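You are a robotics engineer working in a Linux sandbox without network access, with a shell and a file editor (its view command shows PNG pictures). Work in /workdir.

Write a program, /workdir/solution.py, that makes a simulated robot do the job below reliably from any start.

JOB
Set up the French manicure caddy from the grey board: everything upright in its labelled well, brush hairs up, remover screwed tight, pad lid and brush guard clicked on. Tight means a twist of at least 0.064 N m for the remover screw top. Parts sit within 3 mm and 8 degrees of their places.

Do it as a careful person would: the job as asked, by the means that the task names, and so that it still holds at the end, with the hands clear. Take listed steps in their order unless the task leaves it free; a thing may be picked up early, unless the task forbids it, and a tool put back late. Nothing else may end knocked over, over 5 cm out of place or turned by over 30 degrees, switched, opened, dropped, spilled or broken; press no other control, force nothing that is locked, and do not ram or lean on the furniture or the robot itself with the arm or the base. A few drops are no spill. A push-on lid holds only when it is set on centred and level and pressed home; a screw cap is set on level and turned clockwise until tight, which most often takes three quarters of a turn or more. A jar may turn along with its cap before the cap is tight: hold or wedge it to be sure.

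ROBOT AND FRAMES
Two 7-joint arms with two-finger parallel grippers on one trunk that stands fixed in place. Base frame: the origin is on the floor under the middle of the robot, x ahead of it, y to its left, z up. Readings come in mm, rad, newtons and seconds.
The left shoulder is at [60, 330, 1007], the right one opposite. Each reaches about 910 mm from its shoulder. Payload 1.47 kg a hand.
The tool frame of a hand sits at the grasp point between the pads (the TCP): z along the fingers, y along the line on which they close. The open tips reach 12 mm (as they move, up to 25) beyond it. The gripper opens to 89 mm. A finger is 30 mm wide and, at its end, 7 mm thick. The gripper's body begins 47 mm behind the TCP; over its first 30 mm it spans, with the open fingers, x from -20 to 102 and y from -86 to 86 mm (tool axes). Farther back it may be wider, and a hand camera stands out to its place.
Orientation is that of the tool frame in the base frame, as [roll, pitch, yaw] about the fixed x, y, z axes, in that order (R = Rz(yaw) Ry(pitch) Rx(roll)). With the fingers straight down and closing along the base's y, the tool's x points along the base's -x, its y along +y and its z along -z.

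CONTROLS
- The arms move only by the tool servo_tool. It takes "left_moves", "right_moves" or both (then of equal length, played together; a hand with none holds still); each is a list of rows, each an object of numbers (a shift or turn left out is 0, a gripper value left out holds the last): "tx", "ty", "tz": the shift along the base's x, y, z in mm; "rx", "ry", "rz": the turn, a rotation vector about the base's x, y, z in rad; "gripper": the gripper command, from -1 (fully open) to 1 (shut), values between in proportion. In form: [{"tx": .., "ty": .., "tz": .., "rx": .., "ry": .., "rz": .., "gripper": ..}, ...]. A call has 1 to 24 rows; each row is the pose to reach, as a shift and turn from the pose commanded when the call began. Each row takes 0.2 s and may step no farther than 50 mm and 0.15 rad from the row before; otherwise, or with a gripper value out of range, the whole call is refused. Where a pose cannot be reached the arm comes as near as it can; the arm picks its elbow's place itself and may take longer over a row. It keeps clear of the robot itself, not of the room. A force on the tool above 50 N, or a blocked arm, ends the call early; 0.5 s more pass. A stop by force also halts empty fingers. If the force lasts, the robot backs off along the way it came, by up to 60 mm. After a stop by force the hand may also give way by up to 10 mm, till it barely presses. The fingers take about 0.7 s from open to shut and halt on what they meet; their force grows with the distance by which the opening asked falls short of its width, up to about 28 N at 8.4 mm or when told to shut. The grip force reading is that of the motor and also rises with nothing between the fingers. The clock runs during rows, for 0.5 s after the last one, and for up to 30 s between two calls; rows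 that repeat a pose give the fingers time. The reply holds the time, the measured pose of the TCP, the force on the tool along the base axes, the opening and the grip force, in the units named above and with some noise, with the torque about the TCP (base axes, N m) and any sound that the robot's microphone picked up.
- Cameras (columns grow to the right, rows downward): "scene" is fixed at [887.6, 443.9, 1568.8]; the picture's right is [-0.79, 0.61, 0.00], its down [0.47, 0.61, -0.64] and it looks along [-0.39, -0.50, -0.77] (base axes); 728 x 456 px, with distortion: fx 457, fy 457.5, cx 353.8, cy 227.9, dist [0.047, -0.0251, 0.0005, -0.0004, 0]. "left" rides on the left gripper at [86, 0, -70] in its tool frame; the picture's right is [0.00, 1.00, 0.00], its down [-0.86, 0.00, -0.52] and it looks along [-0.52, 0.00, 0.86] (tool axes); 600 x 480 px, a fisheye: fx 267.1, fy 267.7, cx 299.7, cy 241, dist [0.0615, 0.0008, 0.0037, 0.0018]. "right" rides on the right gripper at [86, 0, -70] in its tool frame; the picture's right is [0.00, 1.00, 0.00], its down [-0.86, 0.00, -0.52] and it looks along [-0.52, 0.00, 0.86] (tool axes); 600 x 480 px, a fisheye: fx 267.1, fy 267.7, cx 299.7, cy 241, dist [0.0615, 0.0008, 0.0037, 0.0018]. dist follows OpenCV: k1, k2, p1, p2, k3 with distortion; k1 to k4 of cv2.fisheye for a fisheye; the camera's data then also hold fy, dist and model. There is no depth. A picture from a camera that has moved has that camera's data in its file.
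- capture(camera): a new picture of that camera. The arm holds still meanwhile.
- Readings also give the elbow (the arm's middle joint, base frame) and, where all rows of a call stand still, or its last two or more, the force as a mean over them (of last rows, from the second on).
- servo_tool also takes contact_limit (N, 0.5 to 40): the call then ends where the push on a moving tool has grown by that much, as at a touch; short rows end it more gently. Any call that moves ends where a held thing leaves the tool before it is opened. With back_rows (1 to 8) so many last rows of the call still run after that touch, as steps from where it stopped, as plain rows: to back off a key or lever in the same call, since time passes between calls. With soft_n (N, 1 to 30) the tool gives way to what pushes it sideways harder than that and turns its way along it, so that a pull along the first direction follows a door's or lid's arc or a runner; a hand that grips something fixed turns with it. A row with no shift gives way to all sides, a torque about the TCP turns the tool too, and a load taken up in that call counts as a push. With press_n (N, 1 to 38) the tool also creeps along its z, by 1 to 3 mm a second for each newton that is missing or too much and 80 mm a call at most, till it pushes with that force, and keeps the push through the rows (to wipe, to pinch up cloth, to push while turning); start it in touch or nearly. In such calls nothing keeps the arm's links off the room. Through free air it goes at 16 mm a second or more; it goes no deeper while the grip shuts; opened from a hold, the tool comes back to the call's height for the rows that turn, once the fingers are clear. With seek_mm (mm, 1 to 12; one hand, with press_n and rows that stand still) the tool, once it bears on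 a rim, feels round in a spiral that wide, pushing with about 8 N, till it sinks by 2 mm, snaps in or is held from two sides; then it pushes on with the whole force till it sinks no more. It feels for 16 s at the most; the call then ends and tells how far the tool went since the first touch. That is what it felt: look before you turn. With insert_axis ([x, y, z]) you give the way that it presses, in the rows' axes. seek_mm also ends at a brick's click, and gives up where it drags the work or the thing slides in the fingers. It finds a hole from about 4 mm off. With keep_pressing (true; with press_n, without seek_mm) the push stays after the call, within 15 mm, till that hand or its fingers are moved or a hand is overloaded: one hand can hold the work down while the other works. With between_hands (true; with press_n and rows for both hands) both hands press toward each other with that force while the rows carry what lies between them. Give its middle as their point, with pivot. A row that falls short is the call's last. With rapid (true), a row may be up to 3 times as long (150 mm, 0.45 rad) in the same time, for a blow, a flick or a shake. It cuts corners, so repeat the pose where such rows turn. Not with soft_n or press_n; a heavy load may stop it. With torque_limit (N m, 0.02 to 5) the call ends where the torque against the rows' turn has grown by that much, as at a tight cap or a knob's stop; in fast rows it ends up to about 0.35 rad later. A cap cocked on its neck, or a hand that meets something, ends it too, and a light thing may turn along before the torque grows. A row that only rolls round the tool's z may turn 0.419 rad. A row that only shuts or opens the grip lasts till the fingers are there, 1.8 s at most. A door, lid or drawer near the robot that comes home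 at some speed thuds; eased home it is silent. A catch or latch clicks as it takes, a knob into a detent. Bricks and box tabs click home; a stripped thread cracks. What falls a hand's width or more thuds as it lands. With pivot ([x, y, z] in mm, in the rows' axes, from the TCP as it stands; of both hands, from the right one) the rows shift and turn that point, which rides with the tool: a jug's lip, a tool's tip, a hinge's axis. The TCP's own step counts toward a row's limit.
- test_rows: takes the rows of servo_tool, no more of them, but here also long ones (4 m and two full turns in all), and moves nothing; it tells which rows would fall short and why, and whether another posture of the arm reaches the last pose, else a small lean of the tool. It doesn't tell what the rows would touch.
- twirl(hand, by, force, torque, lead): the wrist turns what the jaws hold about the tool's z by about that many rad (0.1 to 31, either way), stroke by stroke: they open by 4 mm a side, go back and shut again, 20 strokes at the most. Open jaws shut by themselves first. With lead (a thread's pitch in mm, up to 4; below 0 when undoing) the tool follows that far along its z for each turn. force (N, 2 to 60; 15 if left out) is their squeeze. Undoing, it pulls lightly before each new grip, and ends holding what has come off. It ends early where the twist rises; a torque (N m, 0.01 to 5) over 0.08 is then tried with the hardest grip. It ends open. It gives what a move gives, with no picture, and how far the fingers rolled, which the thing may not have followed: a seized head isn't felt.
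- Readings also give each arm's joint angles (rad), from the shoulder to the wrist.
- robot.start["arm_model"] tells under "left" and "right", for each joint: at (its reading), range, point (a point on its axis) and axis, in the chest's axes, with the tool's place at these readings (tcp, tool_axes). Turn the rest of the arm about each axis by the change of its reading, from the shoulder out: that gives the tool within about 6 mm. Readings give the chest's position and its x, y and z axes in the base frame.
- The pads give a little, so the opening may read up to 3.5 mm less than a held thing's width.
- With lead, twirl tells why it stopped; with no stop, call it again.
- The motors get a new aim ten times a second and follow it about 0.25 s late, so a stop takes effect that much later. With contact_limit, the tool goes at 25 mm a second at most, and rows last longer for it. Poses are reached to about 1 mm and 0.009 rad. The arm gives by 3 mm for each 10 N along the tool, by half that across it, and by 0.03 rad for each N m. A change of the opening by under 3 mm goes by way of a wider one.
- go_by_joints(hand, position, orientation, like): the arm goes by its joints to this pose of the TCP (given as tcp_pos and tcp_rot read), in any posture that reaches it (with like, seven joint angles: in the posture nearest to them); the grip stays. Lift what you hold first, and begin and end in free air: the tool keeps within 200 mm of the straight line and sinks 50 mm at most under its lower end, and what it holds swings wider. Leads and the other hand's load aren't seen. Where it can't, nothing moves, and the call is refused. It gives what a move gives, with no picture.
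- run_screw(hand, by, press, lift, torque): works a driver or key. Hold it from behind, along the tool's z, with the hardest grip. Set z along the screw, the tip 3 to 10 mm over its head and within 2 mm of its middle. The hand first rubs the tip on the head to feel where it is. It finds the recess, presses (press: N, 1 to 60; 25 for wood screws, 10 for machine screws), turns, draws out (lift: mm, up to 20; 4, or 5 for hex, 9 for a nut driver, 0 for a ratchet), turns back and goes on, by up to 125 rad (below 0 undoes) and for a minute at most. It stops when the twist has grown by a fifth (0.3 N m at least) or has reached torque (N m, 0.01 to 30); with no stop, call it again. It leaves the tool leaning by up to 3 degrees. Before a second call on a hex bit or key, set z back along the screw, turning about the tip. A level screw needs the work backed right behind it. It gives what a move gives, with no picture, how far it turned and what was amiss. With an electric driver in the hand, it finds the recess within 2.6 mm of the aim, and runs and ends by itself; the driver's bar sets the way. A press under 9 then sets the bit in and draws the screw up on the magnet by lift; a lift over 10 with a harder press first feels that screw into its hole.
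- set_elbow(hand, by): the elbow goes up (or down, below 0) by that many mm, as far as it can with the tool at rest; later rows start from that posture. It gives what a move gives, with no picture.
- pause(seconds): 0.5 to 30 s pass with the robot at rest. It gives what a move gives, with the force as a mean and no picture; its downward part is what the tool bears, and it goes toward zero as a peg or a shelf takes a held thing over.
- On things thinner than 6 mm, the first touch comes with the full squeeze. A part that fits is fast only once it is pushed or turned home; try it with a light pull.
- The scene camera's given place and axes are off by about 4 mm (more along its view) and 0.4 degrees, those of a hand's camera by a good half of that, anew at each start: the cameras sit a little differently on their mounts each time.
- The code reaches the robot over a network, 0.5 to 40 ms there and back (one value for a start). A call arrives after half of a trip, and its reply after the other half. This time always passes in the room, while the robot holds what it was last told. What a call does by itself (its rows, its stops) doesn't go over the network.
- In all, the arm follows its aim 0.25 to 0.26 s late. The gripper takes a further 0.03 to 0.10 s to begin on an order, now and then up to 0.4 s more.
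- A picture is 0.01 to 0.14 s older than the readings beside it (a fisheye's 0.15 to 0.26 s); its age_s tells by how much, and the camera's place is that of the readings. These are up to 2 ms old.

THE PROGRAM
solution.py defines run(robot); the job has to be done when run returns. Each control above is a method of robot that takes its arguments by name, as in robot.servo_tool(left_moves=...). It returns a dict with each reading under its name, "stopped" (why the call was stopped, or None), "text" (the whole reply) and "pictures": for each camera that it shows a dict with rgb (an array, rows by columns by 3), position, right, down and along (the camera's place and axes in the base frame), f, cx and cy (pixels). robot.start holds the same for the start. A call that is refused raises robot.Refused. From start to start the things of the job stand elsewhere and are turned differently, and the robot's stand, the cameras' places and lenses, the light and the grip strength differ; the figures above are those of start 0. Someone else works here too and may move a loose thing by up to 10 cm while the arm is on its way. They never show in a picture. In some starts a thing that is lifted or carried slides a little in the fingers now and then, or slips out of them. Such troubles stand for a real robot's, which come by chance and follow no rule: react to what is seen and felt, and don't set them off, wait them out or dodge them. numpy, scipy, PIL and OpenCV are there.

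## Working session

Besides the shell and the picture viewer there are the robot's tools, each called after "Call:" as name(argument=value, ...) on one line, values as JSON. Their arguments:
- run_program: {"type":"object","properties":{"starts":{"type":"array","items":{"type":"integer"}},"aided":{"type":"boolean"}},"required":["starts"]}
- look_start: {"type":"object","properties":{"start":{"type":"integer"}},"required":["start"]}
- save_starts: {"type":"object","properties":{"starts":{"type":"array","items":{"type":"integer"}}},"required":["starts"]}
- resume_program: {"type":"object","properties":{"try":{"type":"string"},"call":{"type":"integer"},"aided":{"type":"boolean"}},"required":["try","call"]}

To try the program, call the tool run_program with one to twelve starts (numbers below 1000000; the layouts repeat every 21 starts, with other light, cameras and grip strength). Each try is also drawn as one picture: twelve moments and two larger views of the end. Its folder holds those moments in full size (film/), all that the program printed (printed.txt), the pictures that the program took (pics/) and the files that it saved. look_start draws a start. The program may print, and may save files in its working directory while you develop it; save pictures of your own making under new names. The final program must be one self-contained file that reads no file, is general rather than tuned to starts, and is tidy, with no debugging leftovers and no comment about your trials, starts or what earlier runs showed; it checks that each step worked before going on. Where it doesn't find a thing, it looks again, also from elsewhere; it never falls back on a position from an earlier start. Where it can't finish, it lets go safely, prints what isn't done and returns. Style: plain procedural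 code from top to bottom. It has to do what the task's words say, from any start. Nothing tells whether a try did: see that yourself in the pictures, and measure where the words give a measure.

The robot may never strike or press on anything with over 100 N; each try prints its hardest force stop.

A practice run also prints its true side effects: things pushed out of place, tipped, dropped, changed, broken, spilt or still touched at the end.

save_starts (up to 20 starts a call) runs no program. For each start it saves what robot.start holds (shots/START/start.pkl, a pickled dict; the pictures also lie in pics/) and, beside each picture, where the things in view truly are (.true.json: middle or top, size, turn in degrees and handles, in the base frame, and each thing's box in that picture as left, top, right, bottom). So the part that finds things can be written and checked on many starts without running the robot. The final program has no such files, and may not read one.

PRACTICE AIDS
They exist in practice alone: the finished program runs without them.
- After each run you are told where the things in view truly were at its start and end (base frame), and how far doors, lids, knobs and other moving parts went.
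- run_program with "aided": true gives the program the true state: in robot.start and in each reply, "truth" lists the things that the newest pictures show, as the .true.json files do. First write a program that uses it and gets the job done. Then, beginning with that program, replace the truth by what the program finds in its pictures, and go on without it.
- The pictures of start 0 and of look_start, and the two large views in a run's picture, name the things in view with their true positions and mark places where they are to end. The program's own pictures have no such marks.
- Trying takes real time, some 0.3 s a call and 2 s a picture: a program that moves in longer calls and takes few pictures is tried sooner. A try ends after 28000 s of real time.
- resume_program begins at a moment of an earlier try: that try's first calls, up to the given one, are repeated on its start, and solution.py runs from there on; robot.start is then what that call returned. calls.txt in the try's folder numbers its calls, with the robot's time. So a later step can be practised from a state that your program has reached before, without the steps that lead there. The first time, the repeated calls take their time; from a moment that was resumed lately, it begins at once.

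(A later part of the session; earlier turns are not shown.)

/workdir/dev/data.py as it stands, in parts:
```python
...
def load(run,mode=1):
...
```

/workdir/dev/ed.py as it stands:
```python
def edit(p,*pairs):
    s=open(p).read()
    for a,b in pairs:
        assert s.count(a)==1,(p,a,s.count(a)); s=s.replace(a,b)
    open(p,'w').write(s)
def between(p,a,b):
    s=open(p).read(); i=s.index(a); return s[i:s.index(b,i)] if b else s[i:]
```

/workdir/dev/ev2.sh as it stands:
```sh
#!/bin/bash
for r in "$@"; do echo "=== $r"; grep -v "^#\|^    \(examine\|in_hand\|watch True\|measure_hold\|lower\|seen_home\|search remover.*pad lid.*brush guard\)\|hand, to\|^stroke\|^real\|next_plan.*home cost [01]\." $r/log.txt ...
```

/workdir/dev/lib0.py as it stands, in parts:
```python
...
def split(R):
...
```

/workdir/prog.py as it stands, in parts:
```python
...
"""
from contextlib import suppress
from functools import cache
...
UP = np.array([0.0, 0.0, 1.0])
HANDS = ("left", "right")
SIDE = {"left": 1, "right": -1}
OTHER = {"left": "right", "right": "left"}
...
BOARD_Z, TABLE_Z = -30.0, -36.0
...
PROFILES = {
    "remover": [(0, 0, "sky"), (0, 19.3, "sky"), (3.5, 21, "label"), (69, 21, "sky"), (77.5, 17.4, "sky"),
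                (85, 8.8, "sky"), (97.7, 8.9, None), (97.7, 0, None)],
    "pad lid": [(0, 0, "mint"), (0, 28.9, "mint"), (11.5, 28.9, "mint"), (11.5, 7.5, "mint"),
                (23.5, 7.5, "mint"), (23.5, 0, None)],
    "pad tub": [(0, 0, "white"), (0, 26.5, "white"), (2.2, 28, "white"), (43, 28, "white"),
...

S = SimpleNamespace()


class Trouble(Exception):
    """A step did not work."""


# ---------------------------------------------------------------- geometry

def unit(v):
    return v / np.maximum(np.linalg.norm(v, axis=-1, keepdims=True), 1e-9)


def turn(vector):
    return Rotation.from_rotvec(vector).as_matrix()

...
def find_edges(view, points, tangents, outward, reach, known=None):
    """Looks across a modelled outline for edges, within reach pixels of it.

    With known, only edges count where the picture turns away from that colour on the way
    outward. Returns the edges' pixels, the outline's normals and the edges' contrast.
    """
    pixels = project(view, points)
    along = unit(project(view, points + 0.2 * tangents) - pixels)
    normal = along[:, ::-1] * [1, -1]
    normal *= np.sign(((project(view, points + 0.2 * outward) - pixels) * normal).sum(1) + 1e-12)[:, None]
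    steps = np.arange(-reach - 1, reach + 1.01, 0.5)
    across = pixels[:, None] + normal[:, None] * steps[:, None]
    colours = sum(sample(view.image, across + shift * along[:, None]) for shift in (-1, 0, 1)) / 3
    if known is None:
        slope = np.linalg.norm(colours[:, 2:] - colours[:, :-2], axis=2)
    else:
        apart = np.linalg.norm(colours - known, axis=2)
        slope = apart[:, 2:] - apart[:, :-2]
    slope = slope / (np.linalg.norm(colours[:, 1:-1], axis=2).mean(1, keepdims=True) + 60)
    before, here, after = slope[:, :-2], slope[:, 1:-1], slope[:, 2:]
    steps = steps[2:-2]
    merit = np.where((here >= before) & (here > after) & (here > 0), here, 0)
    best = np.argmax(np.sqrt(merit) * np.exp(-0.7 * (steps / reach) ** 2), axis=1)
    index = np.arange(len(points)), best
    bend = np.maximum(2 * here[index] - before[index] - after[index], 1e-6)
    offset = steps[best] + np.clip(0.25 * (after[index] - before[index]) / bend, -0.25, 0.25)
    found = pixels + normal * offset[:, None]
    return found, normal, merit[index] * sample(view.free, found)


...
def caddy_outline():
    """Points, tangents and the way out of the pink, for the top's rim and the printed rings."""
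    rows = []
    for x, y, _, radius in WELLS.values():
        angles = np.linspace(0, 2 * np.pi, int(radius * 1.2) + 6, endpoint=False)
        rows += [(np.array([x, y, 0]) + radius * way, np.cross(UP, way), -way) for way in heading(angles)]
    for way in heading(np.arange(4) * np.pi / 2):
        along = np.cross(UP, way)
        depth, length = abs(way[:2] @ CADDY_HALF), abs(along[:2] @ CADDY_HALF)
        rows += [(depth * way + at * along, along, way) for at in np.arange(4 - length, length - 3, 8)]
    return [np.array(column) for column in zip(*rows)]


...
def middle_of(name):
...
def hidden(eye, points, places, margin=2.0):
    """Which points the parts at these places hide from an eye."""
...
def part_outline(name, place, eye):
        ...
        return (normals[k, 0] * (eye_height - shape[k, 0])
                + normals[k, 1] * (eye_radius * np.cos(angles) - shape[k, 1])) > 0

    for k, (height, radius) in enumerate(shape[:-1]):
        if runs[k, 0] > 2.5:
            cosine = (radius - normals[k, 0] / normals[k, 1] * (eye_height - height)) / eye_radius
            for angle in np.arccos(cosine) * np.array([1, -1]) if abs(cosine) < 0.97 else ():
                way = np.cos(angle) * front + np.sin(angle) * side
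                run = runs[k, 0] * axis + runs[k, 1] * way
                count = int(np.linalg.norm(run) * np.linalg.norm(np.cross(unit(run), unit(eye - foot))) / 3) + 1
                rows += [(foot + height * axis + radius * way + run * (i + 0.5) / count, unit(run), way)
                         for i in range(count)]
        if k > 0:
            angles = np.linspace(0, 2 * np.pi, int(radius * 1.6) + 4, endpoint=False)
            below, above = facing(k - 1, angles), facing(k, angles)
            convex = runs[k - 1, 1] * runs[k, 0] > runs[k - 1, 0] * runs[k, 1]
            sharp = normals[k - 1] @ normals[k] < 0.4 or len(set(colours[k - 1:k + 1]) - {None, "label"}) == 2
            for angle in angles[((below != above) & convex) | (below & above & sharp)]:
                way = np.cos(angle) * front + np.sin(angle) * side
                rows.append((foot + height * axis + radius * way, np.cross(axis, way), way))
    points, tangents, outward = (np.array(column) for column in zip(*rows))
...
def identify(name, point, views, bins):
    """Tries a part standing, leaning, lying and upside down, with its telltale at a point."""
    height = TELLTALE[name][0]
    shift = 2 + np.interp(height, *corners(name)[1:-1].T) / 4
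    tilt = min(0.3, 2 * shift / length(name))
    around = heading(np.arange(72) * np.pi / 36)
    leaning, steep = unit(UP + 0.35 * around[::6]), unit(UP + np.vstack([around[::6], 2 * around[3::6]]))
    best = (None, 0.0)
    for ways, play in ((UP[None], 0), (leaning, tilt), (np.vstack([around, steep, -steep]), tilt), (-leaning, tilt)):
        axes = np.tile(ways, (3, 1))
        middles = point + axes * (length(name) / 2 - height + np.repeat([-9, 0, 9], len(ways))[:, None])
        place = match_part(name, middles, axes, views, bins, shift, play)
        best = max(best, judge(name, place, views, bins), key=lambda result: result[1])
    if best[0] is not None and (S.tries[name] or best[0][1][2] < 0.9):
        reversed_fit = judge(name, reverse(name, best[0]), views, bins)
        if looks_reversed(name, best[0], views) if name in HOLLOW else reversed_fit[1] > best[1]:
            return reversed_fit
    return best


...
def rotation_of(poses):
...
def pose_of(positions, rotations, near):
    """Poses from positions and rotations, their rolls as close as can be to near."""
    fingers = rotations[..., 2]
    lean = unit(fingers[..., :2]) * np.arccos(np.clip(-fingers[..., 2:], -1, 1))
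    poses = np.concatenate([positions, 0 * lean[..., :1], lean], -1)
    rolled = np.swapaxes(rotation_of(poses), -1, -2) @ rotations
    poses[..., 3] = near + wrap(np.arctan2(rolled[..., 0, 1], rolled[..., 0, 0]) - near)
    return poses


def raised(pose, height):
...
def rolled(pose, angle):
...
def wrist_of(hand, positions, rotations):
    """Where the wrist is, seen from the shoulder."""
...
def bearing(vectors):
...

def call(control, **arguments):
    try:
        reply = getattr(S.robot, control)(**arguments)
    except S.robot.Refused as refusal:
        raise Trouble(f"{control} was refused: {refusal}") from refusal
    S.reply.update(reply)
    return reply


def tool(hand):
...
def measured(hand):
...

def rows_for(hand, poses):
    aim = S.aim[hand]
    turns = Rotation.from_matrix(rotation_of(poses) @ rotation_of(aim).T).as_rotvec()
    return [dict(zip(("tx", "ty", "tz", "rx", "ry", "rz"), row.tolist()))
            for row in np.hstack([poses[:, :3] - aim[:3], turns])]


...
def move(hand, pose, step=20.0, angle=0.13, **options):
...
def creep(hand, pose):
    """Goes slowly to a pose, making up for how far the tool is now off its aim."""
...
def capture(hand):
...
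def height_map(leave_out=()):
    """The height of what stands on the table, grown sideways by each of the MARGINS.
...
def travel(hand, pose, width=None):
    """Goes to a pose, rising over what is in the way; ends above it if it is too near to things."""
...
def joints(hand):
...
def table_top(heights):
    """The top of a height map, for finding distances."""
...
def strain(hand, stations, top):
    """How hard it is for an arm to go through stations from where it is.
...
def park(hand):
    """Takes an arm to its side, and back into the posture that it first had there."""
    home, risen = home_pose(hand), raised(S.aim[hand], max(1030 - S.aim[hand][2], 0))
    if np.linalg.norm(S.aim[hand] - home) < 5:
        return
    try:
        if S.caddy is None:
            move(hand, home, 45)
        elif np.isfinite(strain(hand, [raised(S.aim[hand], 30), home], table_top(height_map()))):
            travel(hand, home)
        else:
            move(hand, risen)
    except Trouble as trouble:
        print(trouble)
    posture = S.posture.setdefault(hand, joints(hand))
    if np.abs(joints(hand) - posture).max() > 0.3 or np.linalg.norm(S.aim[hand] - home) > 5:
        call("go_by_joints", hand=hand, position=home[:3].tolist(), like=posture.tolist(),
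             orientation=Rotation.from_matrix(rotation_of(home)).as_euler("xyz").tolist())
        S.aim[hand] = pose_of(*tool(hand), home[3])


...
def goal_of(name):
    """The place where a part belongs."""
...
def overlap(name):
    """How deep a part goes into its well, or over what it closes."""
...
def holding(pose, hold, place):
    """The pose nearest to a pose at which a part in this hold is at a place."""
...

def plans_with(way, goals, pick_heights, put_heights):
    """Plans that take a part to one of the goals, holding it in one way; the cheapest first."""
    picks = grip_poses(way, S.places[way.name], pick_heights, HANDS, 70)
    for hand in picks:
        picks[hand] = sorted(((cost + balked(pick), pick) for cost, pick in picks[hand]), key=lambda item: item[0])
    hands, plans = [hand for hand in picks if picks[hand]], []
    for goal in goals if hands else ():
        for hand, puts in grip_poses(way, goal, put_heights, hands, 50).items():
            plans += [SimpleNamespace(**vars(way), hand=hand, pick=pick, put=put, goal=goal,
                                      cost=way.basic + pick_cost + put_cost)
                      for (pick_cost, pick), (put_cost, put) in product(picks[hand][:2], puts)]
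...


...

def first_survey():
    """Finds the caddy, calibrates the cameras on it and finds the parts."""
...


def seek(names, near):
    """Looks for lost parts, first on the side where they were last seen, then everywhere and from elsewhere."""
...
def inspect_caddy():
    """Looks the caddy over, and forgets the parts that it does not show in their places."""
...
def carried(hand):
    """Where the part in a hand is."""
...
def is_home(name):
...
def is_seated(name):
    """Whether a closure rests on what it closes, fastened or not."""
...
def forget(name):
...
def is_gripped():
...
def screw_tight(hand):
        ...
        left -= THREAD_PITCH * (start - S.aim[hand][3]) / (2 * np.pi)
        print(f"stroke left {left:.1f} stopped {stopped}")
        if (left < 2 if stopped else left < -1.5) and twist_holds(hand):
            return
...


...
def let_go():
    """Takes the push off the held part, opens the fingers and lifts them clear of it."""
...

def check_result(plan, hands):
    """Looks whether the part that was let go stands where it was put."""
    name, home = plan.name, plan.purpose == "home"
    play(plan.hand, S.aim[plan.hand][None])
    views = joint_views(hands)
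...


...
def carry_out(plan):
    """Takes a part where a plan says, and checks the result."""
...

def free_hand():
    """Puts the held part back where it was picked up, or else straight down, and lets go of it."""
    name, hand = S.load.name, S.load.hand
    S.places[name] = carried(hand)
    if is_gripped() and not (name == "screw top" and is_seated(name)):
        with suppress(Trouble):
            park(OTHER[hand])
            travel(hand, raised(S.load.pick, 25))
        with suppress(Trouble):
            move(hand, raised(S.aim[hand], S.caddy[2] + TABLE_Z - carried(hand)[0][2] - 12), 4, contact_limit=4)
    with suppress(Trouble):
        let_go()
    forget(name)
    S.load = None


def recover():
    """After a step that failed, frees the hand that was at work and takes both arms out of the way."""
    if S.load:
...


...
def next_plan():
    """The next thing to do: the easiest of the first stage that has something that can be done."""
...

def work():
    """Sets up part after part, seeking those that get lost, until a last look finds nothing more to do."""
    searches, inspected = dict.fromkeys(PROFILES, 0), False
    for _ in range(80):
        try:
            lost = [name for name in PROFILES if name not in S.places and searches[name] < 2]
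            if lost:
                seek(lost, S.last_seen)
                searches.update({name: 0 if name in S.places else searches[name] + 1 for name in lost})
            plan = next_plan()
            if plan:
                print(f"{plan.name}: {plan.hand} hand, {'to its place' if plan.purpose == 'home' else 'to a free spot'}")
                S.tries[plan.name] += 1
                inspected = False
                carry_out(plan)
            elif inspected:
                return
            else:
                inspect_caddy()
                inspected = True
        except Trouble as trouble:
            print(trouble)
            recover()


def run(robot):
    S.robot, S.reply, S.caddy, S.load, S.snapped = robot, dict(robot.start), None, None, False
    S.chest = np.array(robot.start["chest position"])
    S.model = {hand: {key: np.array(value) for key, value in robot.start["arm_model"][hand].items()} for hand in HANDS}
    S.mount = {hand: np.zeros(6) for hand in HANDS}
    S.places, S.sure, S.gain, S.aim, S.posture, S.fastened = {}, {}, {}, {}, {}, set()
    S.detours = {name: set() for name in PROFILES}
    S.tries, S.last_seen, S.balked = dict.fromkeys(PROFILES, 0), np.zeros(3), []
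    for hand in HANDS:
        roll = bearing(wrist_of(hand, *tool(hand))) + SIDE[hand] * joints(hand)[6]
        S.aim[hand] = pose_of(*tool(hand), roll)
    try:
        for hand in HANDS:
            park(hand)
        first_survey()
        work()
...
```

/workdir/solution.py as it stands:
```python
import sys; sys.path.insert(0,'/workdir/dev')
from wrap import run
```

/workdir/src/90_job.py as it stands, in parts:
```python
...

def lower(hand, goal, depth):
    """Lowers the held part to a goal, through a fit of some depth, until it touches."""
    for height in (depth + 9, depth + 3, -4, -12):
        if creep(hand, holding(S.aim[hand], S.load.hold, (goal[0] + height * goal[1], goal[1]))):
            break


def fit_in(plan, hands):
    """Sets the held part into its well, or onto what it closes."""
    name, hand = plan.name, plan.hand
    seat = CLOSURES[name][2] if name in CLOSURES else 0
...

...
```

View /workdir/pics/a.png

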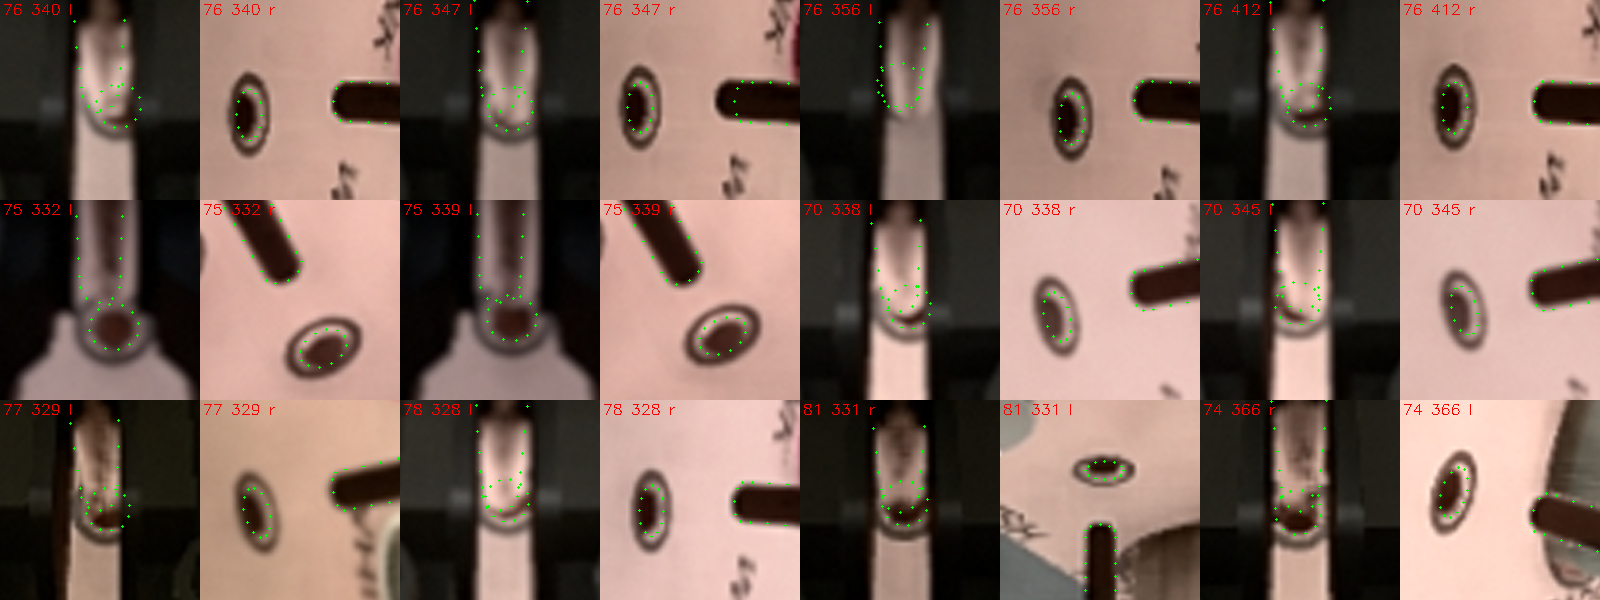

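```bash
cd /workdir && sed -n 338,346p runs/018_start76/calls.txt | cut -c1-160; cat > dev/exp2.py <<'E'
import sys,pickle; sys.path[:0]=['/workdir','/workdir/dev']
import numpy as np
from types import SimpleNamespace
def run(robot):
    import prog as P; S=P.S; UP=P.UP
    m=[m for m in pickle.load(open('/workdir/runs/018_start76/meta.pkl','rb')) if m['n']==341][0]
    S.robot,S.reply,S.snapped=robot,dict(robot.start),False
    S.caddy,S.places,S.load=m['caddy'],m['places'],SimpleNamespace(**m['load'])
    h='left'; S.aim={h:P.pose_of(*P.tool(h),-0.35)}
    goal=P.goal_of('brush')[0]+(24+14)*UP; rng=np.random.default_rng(1)
    def at(z,off=0): return P.holding(S.aim[h],S.load.hold,(goal+z*UP+off,UP))
    def err(): return (P.carried(h)[0]-goal)[:2]
    def step(z,g):
        S.aim[h]=S.aim[h]+g*(P.measured(h)-S.aim[h]); P.move(h,at(z),4.,contact_limit=5); return err()
    plans={'A':[(9,.7),(3,.7),(-1,.1)],'B':[(9,.7),(6,.7),(3.5,.7),(1.5,.7),(-1,.7)],'C':[(9,.7),(6,.4),(3.5,.4),(1.5,.4),(-1,.3)],
           'D':[(12,1),(6,0),(3,.8),(2.5,.8),(2,.8),(-1,0)],'E':[(3,1),(3,1),(3,1),(3,1),(-1,0)]}
    out={k:[] for k in plans}
    for i in range(9):
        off=np.r_[rng.normal(size=2)*1.8,0]; far=np.r_[rng.normal(size=2)*8,0]
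        for k,steps in plans.items():
            P.move(h,at(30,far),10); P.move(h,at(16,off),8)
            out[k].append([step(*s) for s in steps])
    for k,v in out.items():
        n=np.linalg.norm(v,axis=2); print(k,'rms by step',np.sqrt((n**2).mean(0)).round(2),'last',np.sort(n[:,-1]).round(1),'mean',np.mean(v,0)[-1].round(2))
    pickle.dump(out,open('out.pkl','wb'))
E
printf "import sys; sys.path.insert(0,'/workdir/dev')\nfrom exp2 import run\n" > solution.py
```

```text
338 525.9 s servo_tool
339 526.7 s servo_tool
340 526.7 s capture
341 526.8 s capture
342 528.3 s servo_tool
343 529.2 s servo_tool
344 530.5 s servo_tool
345 531.7 s servo_tool
346 532.4 s servo_tool
```

Call:
resume_program(try="018_start76", call=341, aided=true)

```text
start 76: the program ran to its end; ended at 812 s after 306 calls; force stops 0; side effects: caddy brush is still touched; picture: runs/019_start76/film.png
truly, at the start (base frame, mm): new white polish middle [631.0, 431.0, 775.0], turned -1.0 degrees; new top coat middle [548.0, 273.0, 800.0], turned 19.0 degrees; new base coat middle [443.0, -16.0, 800.0], turned -93.0 degrees; new pink polish middle [517.0, 444.0, 794.0], turned -165.0 degrees; new remover middle [439.0, -164.0, 815.0], turned 110.0 degrees; dip cup middle [424.0, 271.0, 777.0], turned -89.0 degrees; pad tub middle [586.0, -249.0, 792.0], turned -172.0 degrees; filbert brush middle [470.0, 245.0, 781.0], turned 2.0 degrees; remover screw top middle [439.0, 104.0, 775.0], turned 75.0 degrees; pad tub lid middle [457.0, -235.0, 778.0], turned -92.0 degrees; brush guard middle [577.0, -106.0, 789.0], turned -176.0 degrees; grey work board middle [550.0, 50.0, 771.0], turned -90.0 degrees; caddy block middle [597.0, 50.0, 781.0], turned -90.0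 degrees; practice nail with the gold peg middle [745.0, 187.0, 784.0], turned -85.0 degrees; practice nail with the black peg middle [745.0, 231.0, 784.0], turned -85.0 degrees; practice nail with the white peg middle [745.0, 275.0, 784.0], turned -90.0 degrees
truly, at the end (base frame, mm): new white polish middle [639.0, 17.0, 814.0], turned -92.0 degrees; new top coat middle [641.0, -49.0, 814.0], turned -1.0 degrees; new base coat middle [640.0, 148.0, 814.0], turned -73.0 degrees; new pink polish middle [639.0, 83.0, 814.0], turned 172.0 degrees; new remover middle [571.0, 150.0, 829.0], turned 140.0 degrees; dip cup middle [572.0, 83.0, 800.0], turned -57.0 degrees; pad tub middle [573.0, -42.0, 806.0], turned -152.0 degrees; filbert brush middle [570.0, 26.0, 883.0], turned -10.0 degrees; remover screw top middle [439.0, 104.0, 775.0], turned 75.0 degrees; pad tub lid middle [457.0, -235.0, 778.0], turned -92.0 degrees; brush guard middle [577.0, -106.0, 789.0], turned -176.0 degrees; caddy block middle [597.0, 50.0, 781.0], turned -90.0 degrees; grey work board middle [550.0, 50.0, 771.0], turned -90.0 degrees; clean-up brush middle [742.0, -44.0, 764.0], turned 58.0 degrees; clean-up brush bristles middle [789.0, 30.0, 766.0], turned to 0.0 degrees (shut -65.0, open 65.0); cotton pad middle [788.0, 11.0, 761.0], its own corners [[767.0, 32.0, 761.0], [767.0, -9.0, 761.0], [808.0, -9.0, 761.0], [808.0, 32.0, 761.0]], 100% lying open
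truly, parts that move: right table drawer slides from 0 (shut) to 300 (open) mm: 0 at the start, 0 to 0 on the way, 0 at the end; clean-up brush bristles turns from -65 (shut) to 65 (open) degrees: 0 at the start, 0 to 0 on the way, 0 at the end; sanding bit turns from 0 (shut) to 360 (open) degrees: -0 at the start, -0 to -0 on the way, -0 at the end; electric nail file switch turns from -12 (shut) to 12 (open) degrees: -12 at the start, -12 to -12 on the way, -12 at the end; left table drawer slides from 0 (shut) to 300 (open) mm: 0 at the start, 0 to 0 on the way, 0 at the end
A rms by step [0.84 0.92 1.41] last [0.3 0.7 0.7 0.9 1.  1.3 1.7 2.  2.5] mean [ 0.12 -0.15]
B rms by step [1.28 1.05 0.79 0.77 0.88] last [0.1 0.2 0.2 0.6 0.8 0.8 1.  1.3 1.5] mean [0.07 0.2 ]
C rms by step [0.97 0.91 0.76 0.82 1.07] last [0.3 0.5 0.6 0.6 0.8 1.1 1.4 1.5 1.8] mean [-0.67  0.44]
D rms by step [1.17 1.11 0.92 0.9  0.73 1.13] last [0.3 0.5 0.7 0.9 1.1 1.2 1.4 1.5 1.8] mean [-0.05 -0.19]
E rms by step [0.98 1.12 0.9  0.8  1.02] last [0.3 0.3 0.5 0.6 1.  1.1 1.4 1.4 1.6] mean [-0.03  0.34]
```

```bash
cd /workdir && python3 - <<'E'
import sys; sys.path.insert(0,'/workdir/dev')
from ed import *
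p='src/90_job.py'
edit(p,(between(p,'def lower(','def fit_in('),'''def lower(hand, goal, depth):
    """Lines the held part up just above a fit of some depth, then lowers it to a goal until it touches."""
    for height in [depth + 9, depth + 5] + 5 * [depth + 2] + [-4, -12]:
        foot = goal[0] + height * goal[1]
        there = np.linalg.norm((carried(hand)[0] - foot) * [1, 1, 0.2]) < 0.55
        if not there and creep(hand, holding(S.aim[hand], S.load.hold, (foot, goal[1]))):
            break


'''))
E
for r in runs/018*; do echo "== ${r##*t}"; grep -B1 -A4 "stopped True" $r/log.txt | grep "^#" | sed 's/ q \[.*//; s/carry_out>put_home>//; s/ p\[[^]]*\]//; s/{.*}//; s/stopped in row/STOP/' | cut -c1-130; done
```

```text
== 74
#432 t624 r screw_tight>move n8 F[-0.3, 0.8, -0.1] Mz0.01 w25.9  STOP 7 (right hand): the torque grew by the amount asked; the com
#433 t626 r screw_tight>twist_holds>move n4 F[-2.3, -0.4, 12.2] Mz0.06 w25.9  
#434 t627 r screw_tight>twist_holds>move n3 F[-0.9, -0.1, 11.5] Mz0.05 w25.9  
#435 t628 r screw_tight>twist_holds>move n3 F[-1.7, -0.8, 12.1] Mz-0.01 w25.5  
#436 t629 r screw_tight>twist_holds>move n3 F[0.1, 0.2, 0.4] Mz0.02 w25.5  STOP 3 (right hand): the torque grew by the amount aske
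== 75
#408 t591 l screw_tight>move n8 F[-0.2, -0.6, 0.0] Mz-0.01 w25.3  STOP 6 (left hand): the torque grew by the amount asked; the com
#409 t592 l screw_tight>twist_holds>move n3 F[-0.2, -0.4, -0.4] Mz0.03 w25.3  STOP 3 (left hand): the torque grew by the amount as
#410 t593 l carry_out>let_go>set_opening n1 F[-0.2, 1.4, -0.3] Mz0.00 w43.9  
#411 t594 l carry_out>let_go>move n3 F[0.5, -1.0, -0.3] Mz0.00 w43.9  
#412 t595 l carry_out>let_go>move n2 F[-0.2, 0.5, 0.0] Mz0.01 w43.9  
== 76
#479 t756 l screw_tight>move n8 F[-0.5, 1.1, 0.6] Mz-0.02 w26.1  STOP 5 (left hand): the torque grew by the amount asked; the comm
#480 t757 l screw_tight>twist_holds>move n3 F[-3.6, 1.2, 12.0] Mz0.07 w26.1  
#481 t758 l screw_tight>twist_holds>move n3 F[-4.3, 0.8, 12.4] Mz0.07 w26.1  
#482 t759 l screw_tight>twist_holds>move n3 F[-3.9, 1.4, 11.5] Mz0.04 w26.1  
#483 t760 l screw_tight>twist_holds>move n3 F[-5.5, 2.7, 13.9] Mz0.09 w25.7  
#492 t770 l screw_tight>move n8 F[-0.6, 0.2, 0.1] Mz-0.02 w25.5  STOP 4 (left hand): the torque grew by the amount asked; the comm
#493 t772 l screw_tight>twist_holds>move n4 F[-1.5, 0.0, 1.5] Mz-0.03 w25.9  STOP 4 (left hand): the torque grew by the amount ask
#494 t773 l carry_out>let_go>set_opening n1 F[0.0, -0.6, 0.1] Mz0.01 w44.3  
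#495 t774 l carry_out>let_go>move n3 F[-0.7, -0.8, 1.1] Mz-0.02 w44.3  
#496 t775 l carry_out>let_go>move n2 F[-0.3, 0.3, -0.2] Mz0.01 w44.3  
== 77
#396 t588 l screw_tight>move n8 F[0.8, -0.7, 1.2] Mz0.02 w25.9  STOP 6 (left hand): the torque grew by the amount asked; the comma
#397 t590 l screw_tight>twist_holds>move n3 F[-2.7, 2.2, 13.4] Mz0.05 w25.9  
#398 t591 l screw_tight>twist_holds>move n3 F[-3.7, 2.0, 13.0] Mz0.07 w25.9  
#399 t592 l screw_tight>twist_holds>move n3 F[-3.4, 2.7, 14.4] Mz0.02 w25.6  
#400 t593 l screw_tight>twist_holds>move n3 F[-3.0, 2.0, 15.7] Mz0.11 w25.6  
== 78
#395 t566 l screw_tight>move n8 F[-0.5, -0.9, 1.7] Mz-0.02 w25.7  STOP 6 (left hand): the torque grew by the amount asked; the com
#396 t567 l screw_tight>twist_holds>move n3 F[-0.6, 0.4, 1.1] Mz0.00 w25.7  STOP 3 (left hand): the torque grew by the amount aske
#397 t568 l carry_out>let_go>set_opening n1 F[-0.3, 0.7, 0.1] Mz-0.04 w43.4  
#398 t569 l carry_out>let_go>move n3 F[-0.1, 0.2, 1.3] Mz0.00 w43.4  
#399 t570 l carry_out>let_go>move n2 F[-0.2, -0.1, 0.2] Mz0.03 w43.4  
== 79
#410 t600 l screw_tight>move n8 F[-0.4, -0.3, 0.6] Mz0.01 w25.9  STOP 5 (left hand): the torque grew by the amount asked; the comm
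#411 t601 l screw_tight>twist_holds>move n3 F[-0.2, -0.1, 0.3] Mz0.02 w25.9  STOP 3 (left hand): the torque grew by the amount ask
#412 t602 l carry_out>let_go>set_opening n1 F[-0.4, -0.7, -0.6] Mz0.02 w43.9  
#413 t603 l carry_out>let_go>move n3 F[0.2, 0.4, 0.3] Mz-0.02 w43.9  
#414 t604 l carry_out>let_go>move n2 F[-0.7, 0.8, 0.7] Mz0.02 w43.9  
== 80
#424 t605 l screw_tight>move n8 F[-0.6, -0.8, 0.3] Mz-0.01 w25.8  STOP 6 (left hand): the torque grew by the amount asked; the com
#425 t606 l screw_tight>twist_holds>move n3 F[-0.9, 0.4, 0.9] Mz-0.02 w25.8  STOP 3 (left hand): the torque grew by the amount ask
#426 t607 l carry_out>let_go>set_opening n1 F[-0.2, 0.0, 0.0] Mz0.01 w43.8  
#427 t608 l carry_out>let_go>move n3 F[0.2, 0.8, -1.0] Mz-0.01 w43.8  
#428 t609 l carry_out>let_go>move n2 F[-0.6, -0.5, 0.2] Mz0.00 w43.8  
== 81
#395 t574 r screw_tight>move n8 F[0.0, 0.2, 1.4] Mz-0.02 w25.5  STOP 6 (right hand): the torque grew by the amount asked; the comm
#396 t575 r screw_tight>twist_holds>move n4 F[0.1, 0.4, 0.4] Mz0.00 w26.1  STOP 4 (right hand): the torque grew by the amount aske
#397 t576 r carry_out>let_go>set_opening n1 F[0.6, -0.8, 1.0] Mz0.01 w43.9  
#398 t577 r carry_out>let_go>move n3 F[0.5, -0.5, 0.7] Mz-0.02 w43.9  
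#399 t578 r carry_out>let_go>move n2 F[-0.2, -0.3, -0.3] Mz-0.02 w43.9  
```

```bash
cd /workdir && cat > dev/exp3.py <<'E'
import sys,pickle; sys.path[:0]=['/workdir','/workdir/dev']
import numpy as np
def run(robot):
    R=dict(robot.start); h=min(('left','right'),key=lambda s:R[s+'_tcp_pos'][2])
    def state(tag):
        T={t['name']:t for t in robot.capture(camera='scene')['truth']}
        a,b=T['remover screw top'],T['new remover']; k=[k for k in a if 'turn' in k or 'yaw' in k][0]
        print(tag,'top',a[k],'bottle',b[k],'rel',(a[k]-b[k]+180)%360-180,'z',a['centre'][2])
    def step(rz,n,F,**o):
        r=robot.servo_tool(**{h+'_moves':[{'rz':rz*(i+1)/n} for i in range(n)]},press_n=F,**o)
        return '%.3f%s'%(r[h+'_moment'][2],'S' if r['stopped'] else '')
    state('start')
    for k in range(5):
        print([step(0.03,2,18) for _ in range(4)]); state('undo')
    for k in range(7):
        print([step(-0.03,2,18) for _ in range(4)]); state('redo')
    for lim in(.06,.08,.1,.12,.14,.17):
        print('undo limit',lim,step(0.15,5,18,torque_limit=lim)); state('')
E
printf "import sys; sys.path.insert(0,'/workdir/dev')\nfrom exp3 import run\n" > solution.py
```

```text
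(no output)
```

Call:
resume_program(try="018_start74", call=436, aided=true)

```text
start 74: the program ran to its end; ended at 682 s after 73 calls; force stops 0; side effects: caddy remover is still touched; caddy remover top is still touched; picture: runs/020_start74/film.png
truly, at the start (base frame, mm): new white polish middle [515.0, -23.0, 800.0], turned 28.0 degrees; new top coat middle [558.0, 213.0, 800.0], turned 177.0 degrees; new base coat middle [654.0, 269.0, 794.0], turned 106.0 degrees; new pink polish middle [580.0, 144.0, 800.0], turned -123.0 degrees; new remover middle [642.0, -344.0, 815.0], turned -10.0 degrees; dip cup middle [605.0, -284.0, 779.0], turned -14.0 degrees; pad tub middle [650.0, -428.0, 791.0], turned 124.0 degrees; filbert brush middle [519.0, 95.0, 781.0], turned 2.0 degrees; remover screw top middle [510.0, -127.0, 775.0], turned 25.0 degrees; pad tub lid middle [503.0, -389.0, 778.0], turned 125.0 degrees; brush guard middle [457.0, -136.0, 783.0], turned -133.0 degrees; grey work board middle [600.0, -100.0, 771.0], turned -90.0 degrees; caddy block middle [647.0, -100.0, 781.0], turned -90.0 degrees
truly, at the end (base frame, mm): new white polish middle [691.0, -134.0, 814.0], turned 17.0 degrees; new top coat middle [690.0, -198.0, 814.0], turned 137.0 degrees; new base coat middle [691.0, -1.0, 814.0], turned 169.0 degrees; new pink polish middle [690.0, -67.0, 814.0], turned -143.0 degrees; new remover middle [624.0, 2.0, 830.0], turned -35.0 degrees; dip cup middle [622.0, -66.0, 800.0], turned 86.0 degrees; pad tub middle [624.0, -193.0, 806.0], turned -157.0 degrees; filbert brush middle [621.0, -125.0, 848.0], turned 19.0 degrees; remover screw top middle [627.0, 4.0, 874.0], turned -39.0 degrees;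 brush guard middle [457.0, -136.0, 783.0], turned -133.0 degrees; caddy block middle [648.0, -100.0, 781.0], turned -90.0 degrees; grey work board middle [601.0, -100.0, 771.0], turned -90.0 degrees; practice nail with the gold peg middle [795.0, 37.0, 784.0], turned -85.0 degrees; practice nail with the black peg middle [795.0, 81.0, 784.0], turned -85.0 degrees; practice nail with the white peg middle [795.0, 125.0, 784.0], turned -90.0 degrees; steel nail plate middle [795.0, 125.0, 762.0], turned -90.0 degrees
truly, parts that move: right table drawer slides from 0 (shut) to 300 (open) mm: 0 at the start, 0 to 0 on the way, 0 at the end; sanding bit turns from 0 (shut) to 360 (open) degrees: -0 at the start, -0 to -0 on the way, -0 at the end; electric nail file switch turns from -12 (shut) to 12 (open) degrees: -12 at the start, -12 to -12 on the way, -12 at the end; left table drawer slides from 0 (shut) to 300 (open) mm: 0 at the start, 0 to 0 on the way, 0 at the end
start top -38.0 bottle -28.0 rel -10.0 z 873.0
['-0.060', '-0.050', '-0.140', '-0.120']
undo top -32.0 bottle -24.0 rel -8.0 z 873.0
['-0.110', '-0.120', '-0.150', '-0.110']
undo top -25.0 bottle -21.0 rel -4.0 z 873.0
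['-0.130', '-0.130', '-0.110', '-0.120']
undo top -19.0 bottle -19.0 rel 0.0 z 874.0
['-0.080', '-0.060', '-0.150', '-0.170']
undo top -12.0 bottle -17.0 rel 5.0 z 874.0
['-0.120', '-0.160', '-0.160', '-0.120']
undo top -5.0 bottle -15.0 rel 10.0 z 874.0
['0.010', '0.070', '0.110', '0.070']
redo top -11.0 bottle -19.0 rel 8.0 z 873.0
['0.070', '0.110', '0.090', '0.080']
redo top -17.0 bottle -21.0 rel 4.0 z 873.0
['0.090', '0.120', '0.080', '0.060']
redo top -24.0 bottle -24.0 rel 0.0 z 873.0
['0.050', '0.120', '0.150', '0.150']
redo top -30.0 bottle -28.0 rel -2.0 z 873.0
['0.150', '0.170', '0.160', '0.140']
redo top -37.0 bottle -31.0 rel -6.0 z 873.0
['0.140', '0.120', '0.130', '0.170']
redo top -43.0 bottle -38.0 rel -5.0 z 873.0
['0.140', '0.170', '0.120', '0.170']
redo top -50.0 bottle -44.0 rel -6.0 z 873.0
undo limit 0.06 -0.030S
 top -49.0 bottle -43.0 rel -6.0 z 873.0
undo limit 0.08 0.030S
 top -46.0 bottle -41.0 rel -5.0 z 874.0
undo limit 0.1 0.000S
 top -44.0 bottle -40.0 rel -4.0 z 874.0
undo limit 0.12 0.000S
 top -43.0 bottle -38.0 rel -5.0 z 874.0
undo limit 0.14 0.010S
 top -41.0 bottle -37.0 rel -4.0 z 874.0
undo limit 0.17 0.000S
 top -39.0 bottle -35.0 rel -4.0 z 874.0
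```

```bash
cd /workdir && for r in runs/018* runs/016*; do echo -n "${r##*t}: "; grep "screw_tight>move n.*press_n" $r/log.txt | sed 's/.*F\[[^,]*, [^,]*, \([^]]*\)\] Mz\([^ ]*\) .*}\(.\{0,9\}\).*/\2@\1\3/; s/ q \[.*//; s/ stopped */S/' | tr -d ' ' | sed 's/q\[.*//' | tr '\n' ' '; echo; done
```

```text
74: -0.01@8.8 0.02@8.5 0.02@9.3 0.00@9.8 0.05@9.5 0.01@-0.1S 
75: 0.02@9.7 0.02@9.0 -0.01@9.7 -0.01@9.0 0.00@9.0 -0.01@0.0S 
76: 0.01@9.8 0.05@10.1 -0.01@9.3 0.03@9.4 0.06@10.6 -0.02@0.6S -0.02@0.1S 
77: 0.02@9.0 0.05@10.3 0.03@9.8 0.01@7.5 0.01@9.3 0.02@1.2S 
78: 0.02@8.2 0.04@9.4 0.02@8.8 0.04@8.8 -0.02@8.6 -0.02@1.7S 
79: -0.01@7.1 0.01@9.0 0.01@10.3 0.02@9.6 0.01@8.3 0.01@0.6S 
80: 0.01@8.6 0.03@10.0 0.01@8.2 0.02@8.7 0.03@8.9 -0.01@0.3S 
81: 0.02@9.7 0.04@8.7 -0.01@7.5 0.03@9.2 -0.01@9.1 -0.02@1.4S 
60: 0.03@8.2 0.02@9.5 0.04@9.2 -0.01@10.2 0.03@9.5 0.01@0.3S 
61: 0.03@9.9 0.01@9.3 -0.01@8.5 -0.02@9.5 -0.03@8.2 -0.01@-0.3S 
62: -0.02@9.9 0.02@11.1 0.03@9.2 -0.04@9.4 0.04@9.4 -0.04@0.3S 
64: 0.06@8.0 0.06@9.0 0.01@9.9 -0.03@9.7 -0.03@10.1 0.01@-0.4S 
69: 0.02@8.0 -0.01@8.7 0.00@8.7 0.00@9.8 0.01@11.3 -0.01@0.5S 
70: 0.01@8.5 0.01@9.1 0.05@10.2 0.01@9.6 0.00@10.5 0.02@-0.8S 
71: 0.05@9.6 0.05@9.4 0.00@9.8 0.04@9.0 0.03@9.2 -0.03@-0.4S 
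72: 0.04@8.5 0.01@9.4 -0.01@8.8 0.00@7.7 0.04@8.5 -0.01@-0.3S 
```

```bash
cd /workdir && cat > /tmp/c.py <<'E'
import sys,pickle,glob,os,numpy as np
sys.path.insert(0,'/workdir/dev')
NAME={'new white polish':'white polish','new pink polish':'pink polish','new top coat':'top coat','new base coat':'base coat','new remover':'remover','remover screw top':'screw top','pad tub lid':'pad lid','filbert brush':'brush'}
tot=0
for run in sorted(glob.glob('runs/01[35678]_start*')):
    if not os.path.exists(run+'/meta.pkl'): continue
    M=pickle.load(open(run+'/meta.pkl','rb')); last={}; handled=set(); o=[]; tot+=1
    for m in M:
        if m['load']: handled.add(m['load']['name'])
        for t in m['truth'] or []:
            n=NAME.get(t['name'],t['name']); c=np.array(t['centre'])
            if sum(x['name']==t['name'] for x in m['truth'])>1 or n in('emery board','cotton pad'): continue
            if n in last and n not in handled and 8<np.linalg.norm(c-last[n][0]) and abs(t.get('tilt',0)-last[n][1])<5 and abs(c[2]-last[n][0][2])<8:
                o.append('%s %.0fmm #%d-%d'%(n,np.linalg.norm(c-last[n][0]),last[n][2],m['n']))
            last[n]=(c,t.get('tilt',0),m['n'])
    if o: print(run[5:],o[:4])
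print(tot,'runs')
E
python3 /tmp/c.py
```

```text
013_start48 ['top coat 34mm #151-162', 'pink polish 69mm #219-229']
016_start60 ['remover 35mm #221-234', 'pad tub 88mm #322-335']
016_start62 ['pad lid 71mm #446-457']
017_start63 ['dip cup 68mm #439-451']
017_start65 ['pink polish 75mm #154-167', 'pad tub 123mm #554-568', 'screw top 69mm #762-775']
017_start66 ['base coat 84mm #86-100', 'dip cup 35mm #359-372', 'screw top 105mm #1829-1842']
017_start67 ['screw top 72mm #663-676', 'pad lid 16mm #787-800', 'brush guard 141mm #858-872']
017_start68 ['top coat 50mm #205-219', 'white polish 206mm #285-298']
017_start73 ['base coat 26mm #85-98', 'pink polish 207mm #154-167', 'white polish 152mm #219-232', 'remover 18mm #354-368']
38 runs
```

```bash
cd /workdir && python3 - <<'E'
import sys; sys.path.insert(0,'/workdir/dev')
from ed import *
edit('src/90_job.py',('''        print(f"stroke left {left:.1f} stopped {stopped}")
''',''))
E
python3 dev/build.py; cat > dev/lint.py <<'E'
import ast,sys,re
src=open(sys.argv[1]).read(); tree=ast.parse(src)
loads={n.id for n in ast.walk(tree) if isinstance(n,ast.Name) and isinstance(n.ctx,ast.Load)}
for n in tree.body:
    names=[n.name] if isinstance(n,(ast.FunctionDef,ast.ClassDef)) else [x.id for t in n.targets for x in ast.walk(t) if isinstance(x,ast.Name)] if isinstance(n,ast.Assign) else [a.asname or a.name for a in n.names] if isinstance(n,(ast.Import,ast.ImportFrom)) else []
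    for k in names:
        if k not in loads and k!='run': print('unused',k)
    if isinstance(n,ast.FunctionDef):
        st={x.id for x in ast.walk(n) if isinstance(x,ast.Name) and isinstance(x.ctx,ast.Store)}|{a.arg for a in n.args.args}
        ld={x.id for x in ast.walk(n) if isinstance(x,ast.Name) and isinstance(x.ctx,ast.Load)}
        if st-ld-{'_'}: print(n.name,'unused local',st-ld-{'_'})
        top={m.name for m in tree.body if isinstance(m,ast.FunctionDef)}
        if st&top: print(n.name,'shadows',st&top)
for i,l in enumerate(src.split('\n'),1):
    if len(l)>120: print(i,len(l),l)
print('S attrs used once:',[a for a in set(re.findall(r'\bS\.(\w+)',src)) if len(re.findall(r'\bS\.'+a+r'\b',src))<2])
print('no docstring:',[n.name for n in tree.body if isinstance(n,ast.FunctionDef) and not ast.get_docstring(n) and n.end_lineno-n.lineno>3])
E
python3 dev/lint.py prog.py; wc prog.py
```

```text
find_edges shadows {'across'}
caddy_outline shadows {'length'}
part_outline shadows {'run'}
identify shadows {'play'}
pose_of shadows {'rolled'}
59 121 CLOSURES = {"screw top": ("remover", 84.0, 6.0), "pad lid": ("pad tub", 44.0, 1.5), "brush guard": ("brush", 117.0, 1.5)}
1205 121     alike = [np.linalg.norm(pick[:3] - other[:3]) < 15 and abs(rotation_of(pick)[:, 1] @ rotation_of(other)[:, 1]) > 0.85
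1276 124     costs += np.where(spare > 4, np.linalg.norm(spots - middle_of(name), axis=1) / 400 - np.minimum(spare, 30) / 10, np.inf)
1443 125         covered = hidden(eye, rim, others, 0.5).mean() + (body.query(np.linspace(target + 30 * sight, eye, 20))[0].min() < 8)
1580 125         move(hand, holding(S.aim[hand], S.load.hold, (goal_of(name)[0] + (overlap(name) + 16) * UP, UP)), 8, contact_limit=5)
1780 121                 print(f"{plan.name}: {plan.hand} hand, {'to its place' if plan.purpose == 'home' else 'to a free spot'}")
S attrs used once: []
no docstring: ['call', 'rows_for', 'run']
 1815 10594 82871 prog.py
```

```bash
cd /workdir && cat > /tmp/e.py <<'E'
import sys; sys.path.insert(0,'/workdir/dev')
from ed import *
edit('src/10_base.py',
('from contextlib import suppress','from contextlib import contextmanager'),
('''CLOSURES = {"screw top": ("remover", 84.0, 6.0), "pad lid": ("pad tub", 44.0, 1.5), "brush guard": ("brush", 117.0, 1.5)}
''','''CLOSURES = {
    "screw top": ("remover", 84.0, 6.0),
    "pad lid": ("pad tub", 44.0, 1.5),
    "brush guard": ("brush", 117.0, 1.5),
}
'''),
('''S = SimpleNamespace()
''','''# What is known about the robot and the room; run() sets it up.
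S = SimpleNamespace()
'''),
('''    """A step did not work."""
''','''    """A step did not work."""


@contextmanager
def reported():
    """Prints what goes wrong in a block, and lets the program go on after it."""
    try:
        yield
    except Exception as error:
        print(f"{type(error).__name__}: {error}")
'''))
edit('src/20_view.py',
('across = pixels[:, None]','crossing = pixels[:, None]'),('view.image, across + shift','view.image, crossing + shift'))
edit('src/30_caddy.py',
('depth, length = abs(','depth, half = abs('),('np.arange(4 - length, length - 3, 8)','np.arange(4 - half, half - 3, 8)'))
edit('src/40_parts.py',
(between('src/40_parts.py','                run = runs[k, 0] * axis','        if k > 0:'),'''                edge = runs[k, 0] * axis + runs[k, 1] * way
                count = int(np.linalg.norm(edge) * np.linalg.norm(np.cross(unit(edge), unit(eye - foot))) / 3) + 1
                rows += [(foot + height * axis + radius * way + edge * (i + 0.5) / count, unit(edge), way)
                         for i in range(count)]
'''))
edit('src/50_find.py',
('for ways, play in (','for ways, sway in ('),('bins, shift, play)','bins, shift, sway)'),
('''with its telltale at a point."""''','''with its telltale at a point.

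    Returns the best place and how sure it is. A part that may have fallen is also tried end for end.
    """'''))
edit('src/60_move.py',
('    rolled = np.swapaxes(','    roll = np.swapaxes('),('np.arctan2(rolled[..., 0, 1], rolled[..., 0, 0])','np.arctan2(roll[..., 0, 1], roll[..., 0, 0])'),
('''def call(control, **arguments):
''','''def call(control, **arguments):
    """Uses one of the robot's controls and keeps its readings."""
'''),
('''def rows_for(hand, poses):
''','''def rows_for(hand, poses):
    """Poses as servo rows: shifts and turns from the pose that is commanded now."""
'''),
(between('src/60_move.py','''    try:
        if S.caddy is None:''',None),'''    with reported():
        if S.caddy is None:
            move(hand, home, 45)
        elif np.isfinite(strain(hand, [raised(S.aim[hand], 30), home], table_top(height_map()))):
            travel(hand, home)
        else:
            move(hand, risen)
    posture = S.posture.setdefault(hand, joints(hand))
    if np.abs(joints(hand) - posture).max() > 0.3 or np.linalg.norm(S.aim[hand] - home) > 5:
        with reported():
            call("go_by_joints", hand=hand, position=home[:3].tolist(), like=posture.tolist(),
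                 orientation=Rotation.from_matrix(rotation_of(home)).as_euler("xyz").tolist())
            S.aim[hand] = pose_of(*tool(hand), home[3])
'''))
edit('src/70_plan.py',
(between('src/70_plan.py','    alike = [','\n\ndef plans_with'),'''    closing = rotation_of(pick)[:, 1]
    return 4 * sum(np.linalg.norm(pick[:3] - other[:3]) < 15 and abs(closing @ rotation_of(other)[:, 1]) > 0.85
                   for other in S.balked)
'''),
('''    costs += np.where(spare > 4, np.linalg.norm(spots - middle_of(name), axis=1) / 400 - np.minimum(spare, 30) / 10, np.inf)
''','''    costs += np.linalg.norm(spots - middle_of(name), axis=1) / 400 - np.minimum(spare, 30) / 10
    costs[spare <= 4] = np.inf
'''))
edit('src/80_look.py',
('''        covered = hidden(eye, rim, others, 0.5).mean() + (body.query(np.linspace(target + 30 * sight, eye, 20))[0].min() < 8)
''','''        behind_holder = body.query(np.linspace(target + 30 * sight, eye, 20))[0].min() < 8
        covered = hidden(eye, rim, others, 0.5).mean() + behind_holder
'''),
('def first_survey():','def survey():'))
p='src/90_job.py'
edit(p,
('''        move(hand, holding(S.aim[hand], S.load.hold, (goal_of(name)[0] + (overlap(name) + 16) * UP, UP)), 8, contact_limit=5)
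''','''        above = goal_of(name)[0] + (overlap(name) + 16) * UP
        move(hand, holding(S.aim[hand], S.load.hold, (above, UP)), 8, contact_limit=5)
'''),
(between(p,'def free_hand():','def recover():'),'''def free_hand():
    """Puts the held part back where it was picked up, or else straight down, and lets go of it."""
    name, hand = S.load.name, S.load.hand
    S.places[name] = carried(hand)
    if is_gripped() and not (name == "screw top" and is_seated(name)):
        park(OTHER[hand])
        with reported():
            travel(hand, raised(S.load.pick, 25))
        with reported():
            move(hand, raised(S.aim[hand], S.caddy[2] + TABLE_Z - carried(hand)[0][2] - 12), 4, contact_limit=4)
    with reported():
        let_go()
    forget(name)
    S.load = None


'''),
('''def recover():
    """After a step that failed, frees the hand that was at work and takes both arms out of the way."""''','''def clear_hands():
    """Frees a hand that still holds something, and takes both arms out of the way."""'''),
('''    check_result(plan, hands)
    for hand in (OTHER[plan.hand], plan.hand):
        park(hand)
''','''    check_result(plan, hands)
    park(OTHER[plan.hand])
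    park(plan.hand)
'''),
(between(p,'def work():',None),'''def work():
    """Sets up part after part, seeking those that get lost, until a last look finds nothing more to do."""
    searches, inspected = dict.fromkeys(PROFILES, 0), False
    for _ in range(80):
        clear_hands()
        with reported():
            lost = [name for name in PROFILES if name not in S.places and searches[name] < 2]
            if lost:
                seek(lost, S.last_seen)
                searches.update({name: 0 if name in S.places else searches[name] + 1 for name in lost})
            plan = next_plan()
            if plan:
                target = "its place" if plan.purpose == "home" else "a free spot"
                print(f"{plan.name}: {plan.hand} hand, to {target}")
                S.tries[plan.name] += 1
                inspected = False
                carry_out(plan)
            elif inspected:
                return
            else:
                inspect_caddy()
                inspected = True


def start_up(robot):
    """Notes what the robot tells about itself; nothing is known about the room yet."""
    S.robot, S.reply, S.chest = robot, dict(robot.start), np.array(robot.start["chest position"])
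    S.model = {hand: {key: np.array(value) for key, value in robot.start["arm_model"][hand].items()} for hand in HANDS}
    S.aim, S.posture = {}, {}
    for hand in HANDS:
        S.aim[hand] = pose_of(*tool(hand), bearing(wrist_of(hand, *tool(hand))) + SIDE[hand] * joints(hand)[6])
    S.mount, S.gain = {hand: np.zeros(6) for hand in HANDS}, {}
    S.caddy, S.places, S.sure, S.last_seen = None, {}, {}, np.zeros(3)
    S.load, S.snapped, S.fastened = None, False, set()
    S.tries, S.detours, S.balked = dict.fromkeys(PROFILES, 0), {name: set() for name in PROFILES}, []


def run(robot):
    start_up(robot)
    for _ in range(3):
        with reported():
            clear_hands()
            survey()
            work()
            break
    clear_hands()
    left = [name for name in PROFILES if not is_home(name)]
    print("Not done: " + ", ".join(left) if left else "The caddy is set up.")
'''))
E
python3 /tmp/e.py && python3 dev/build.py && python3 dev/lint.py prog.py; grep -n "suppress\|recover\|first_survey" prog.py; grep -n "first_survey" dev/*.py | cut -c1-60; python3 - <<'E'
import pickle,numpy as np
for s in range(0,40):
    st=pickle.load(open('/workdir/shots/%d/start.pkl'%s,'rb')); print(s,np.round(st['left_tcp_pos']),np.round(st['right_tcp_pos']),end=' | ' if s%3<2 else '\n') if s<12 else 0
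E
```

```text
S attrs used once: []
no docstring: ['run']
dev/t19.py:7:    ms=[m for m in ms if 'first_survey' in m['w
0 [ 364.  144. 1099.] [ 407. -221. 1042.] | 1 [ 305.  646. 1048.] [ 383.  -82. 1090.] | 2 [ 371.  127. 1102.] [ 368. -134. 1122.]
3 [ 449.  113. 1048.] [ 446. -298. 1040.] | 4 [ 435.  158. 1050.] [ 450. -668. 1062.] | 5 [ 320.  635. 1030.] [ 366. -139. 1093.]
6 [ 359.  156. 1095.] [ 422. -190. 1039.] | 7 [ 477.  241. 1012.] [ 357. -161. 1103.] | 8 [ 412.  340. 1028.] [ 386.  -65. 1097.]
9 [ 439.  321. 1012.] [ 448. -117. 1030.] | 10 [ 415.  283. 1122.] [ 463.   -6. 1023.] | 11 [ 383.   82. 1084.] [ 427. -321. 1017.]
```

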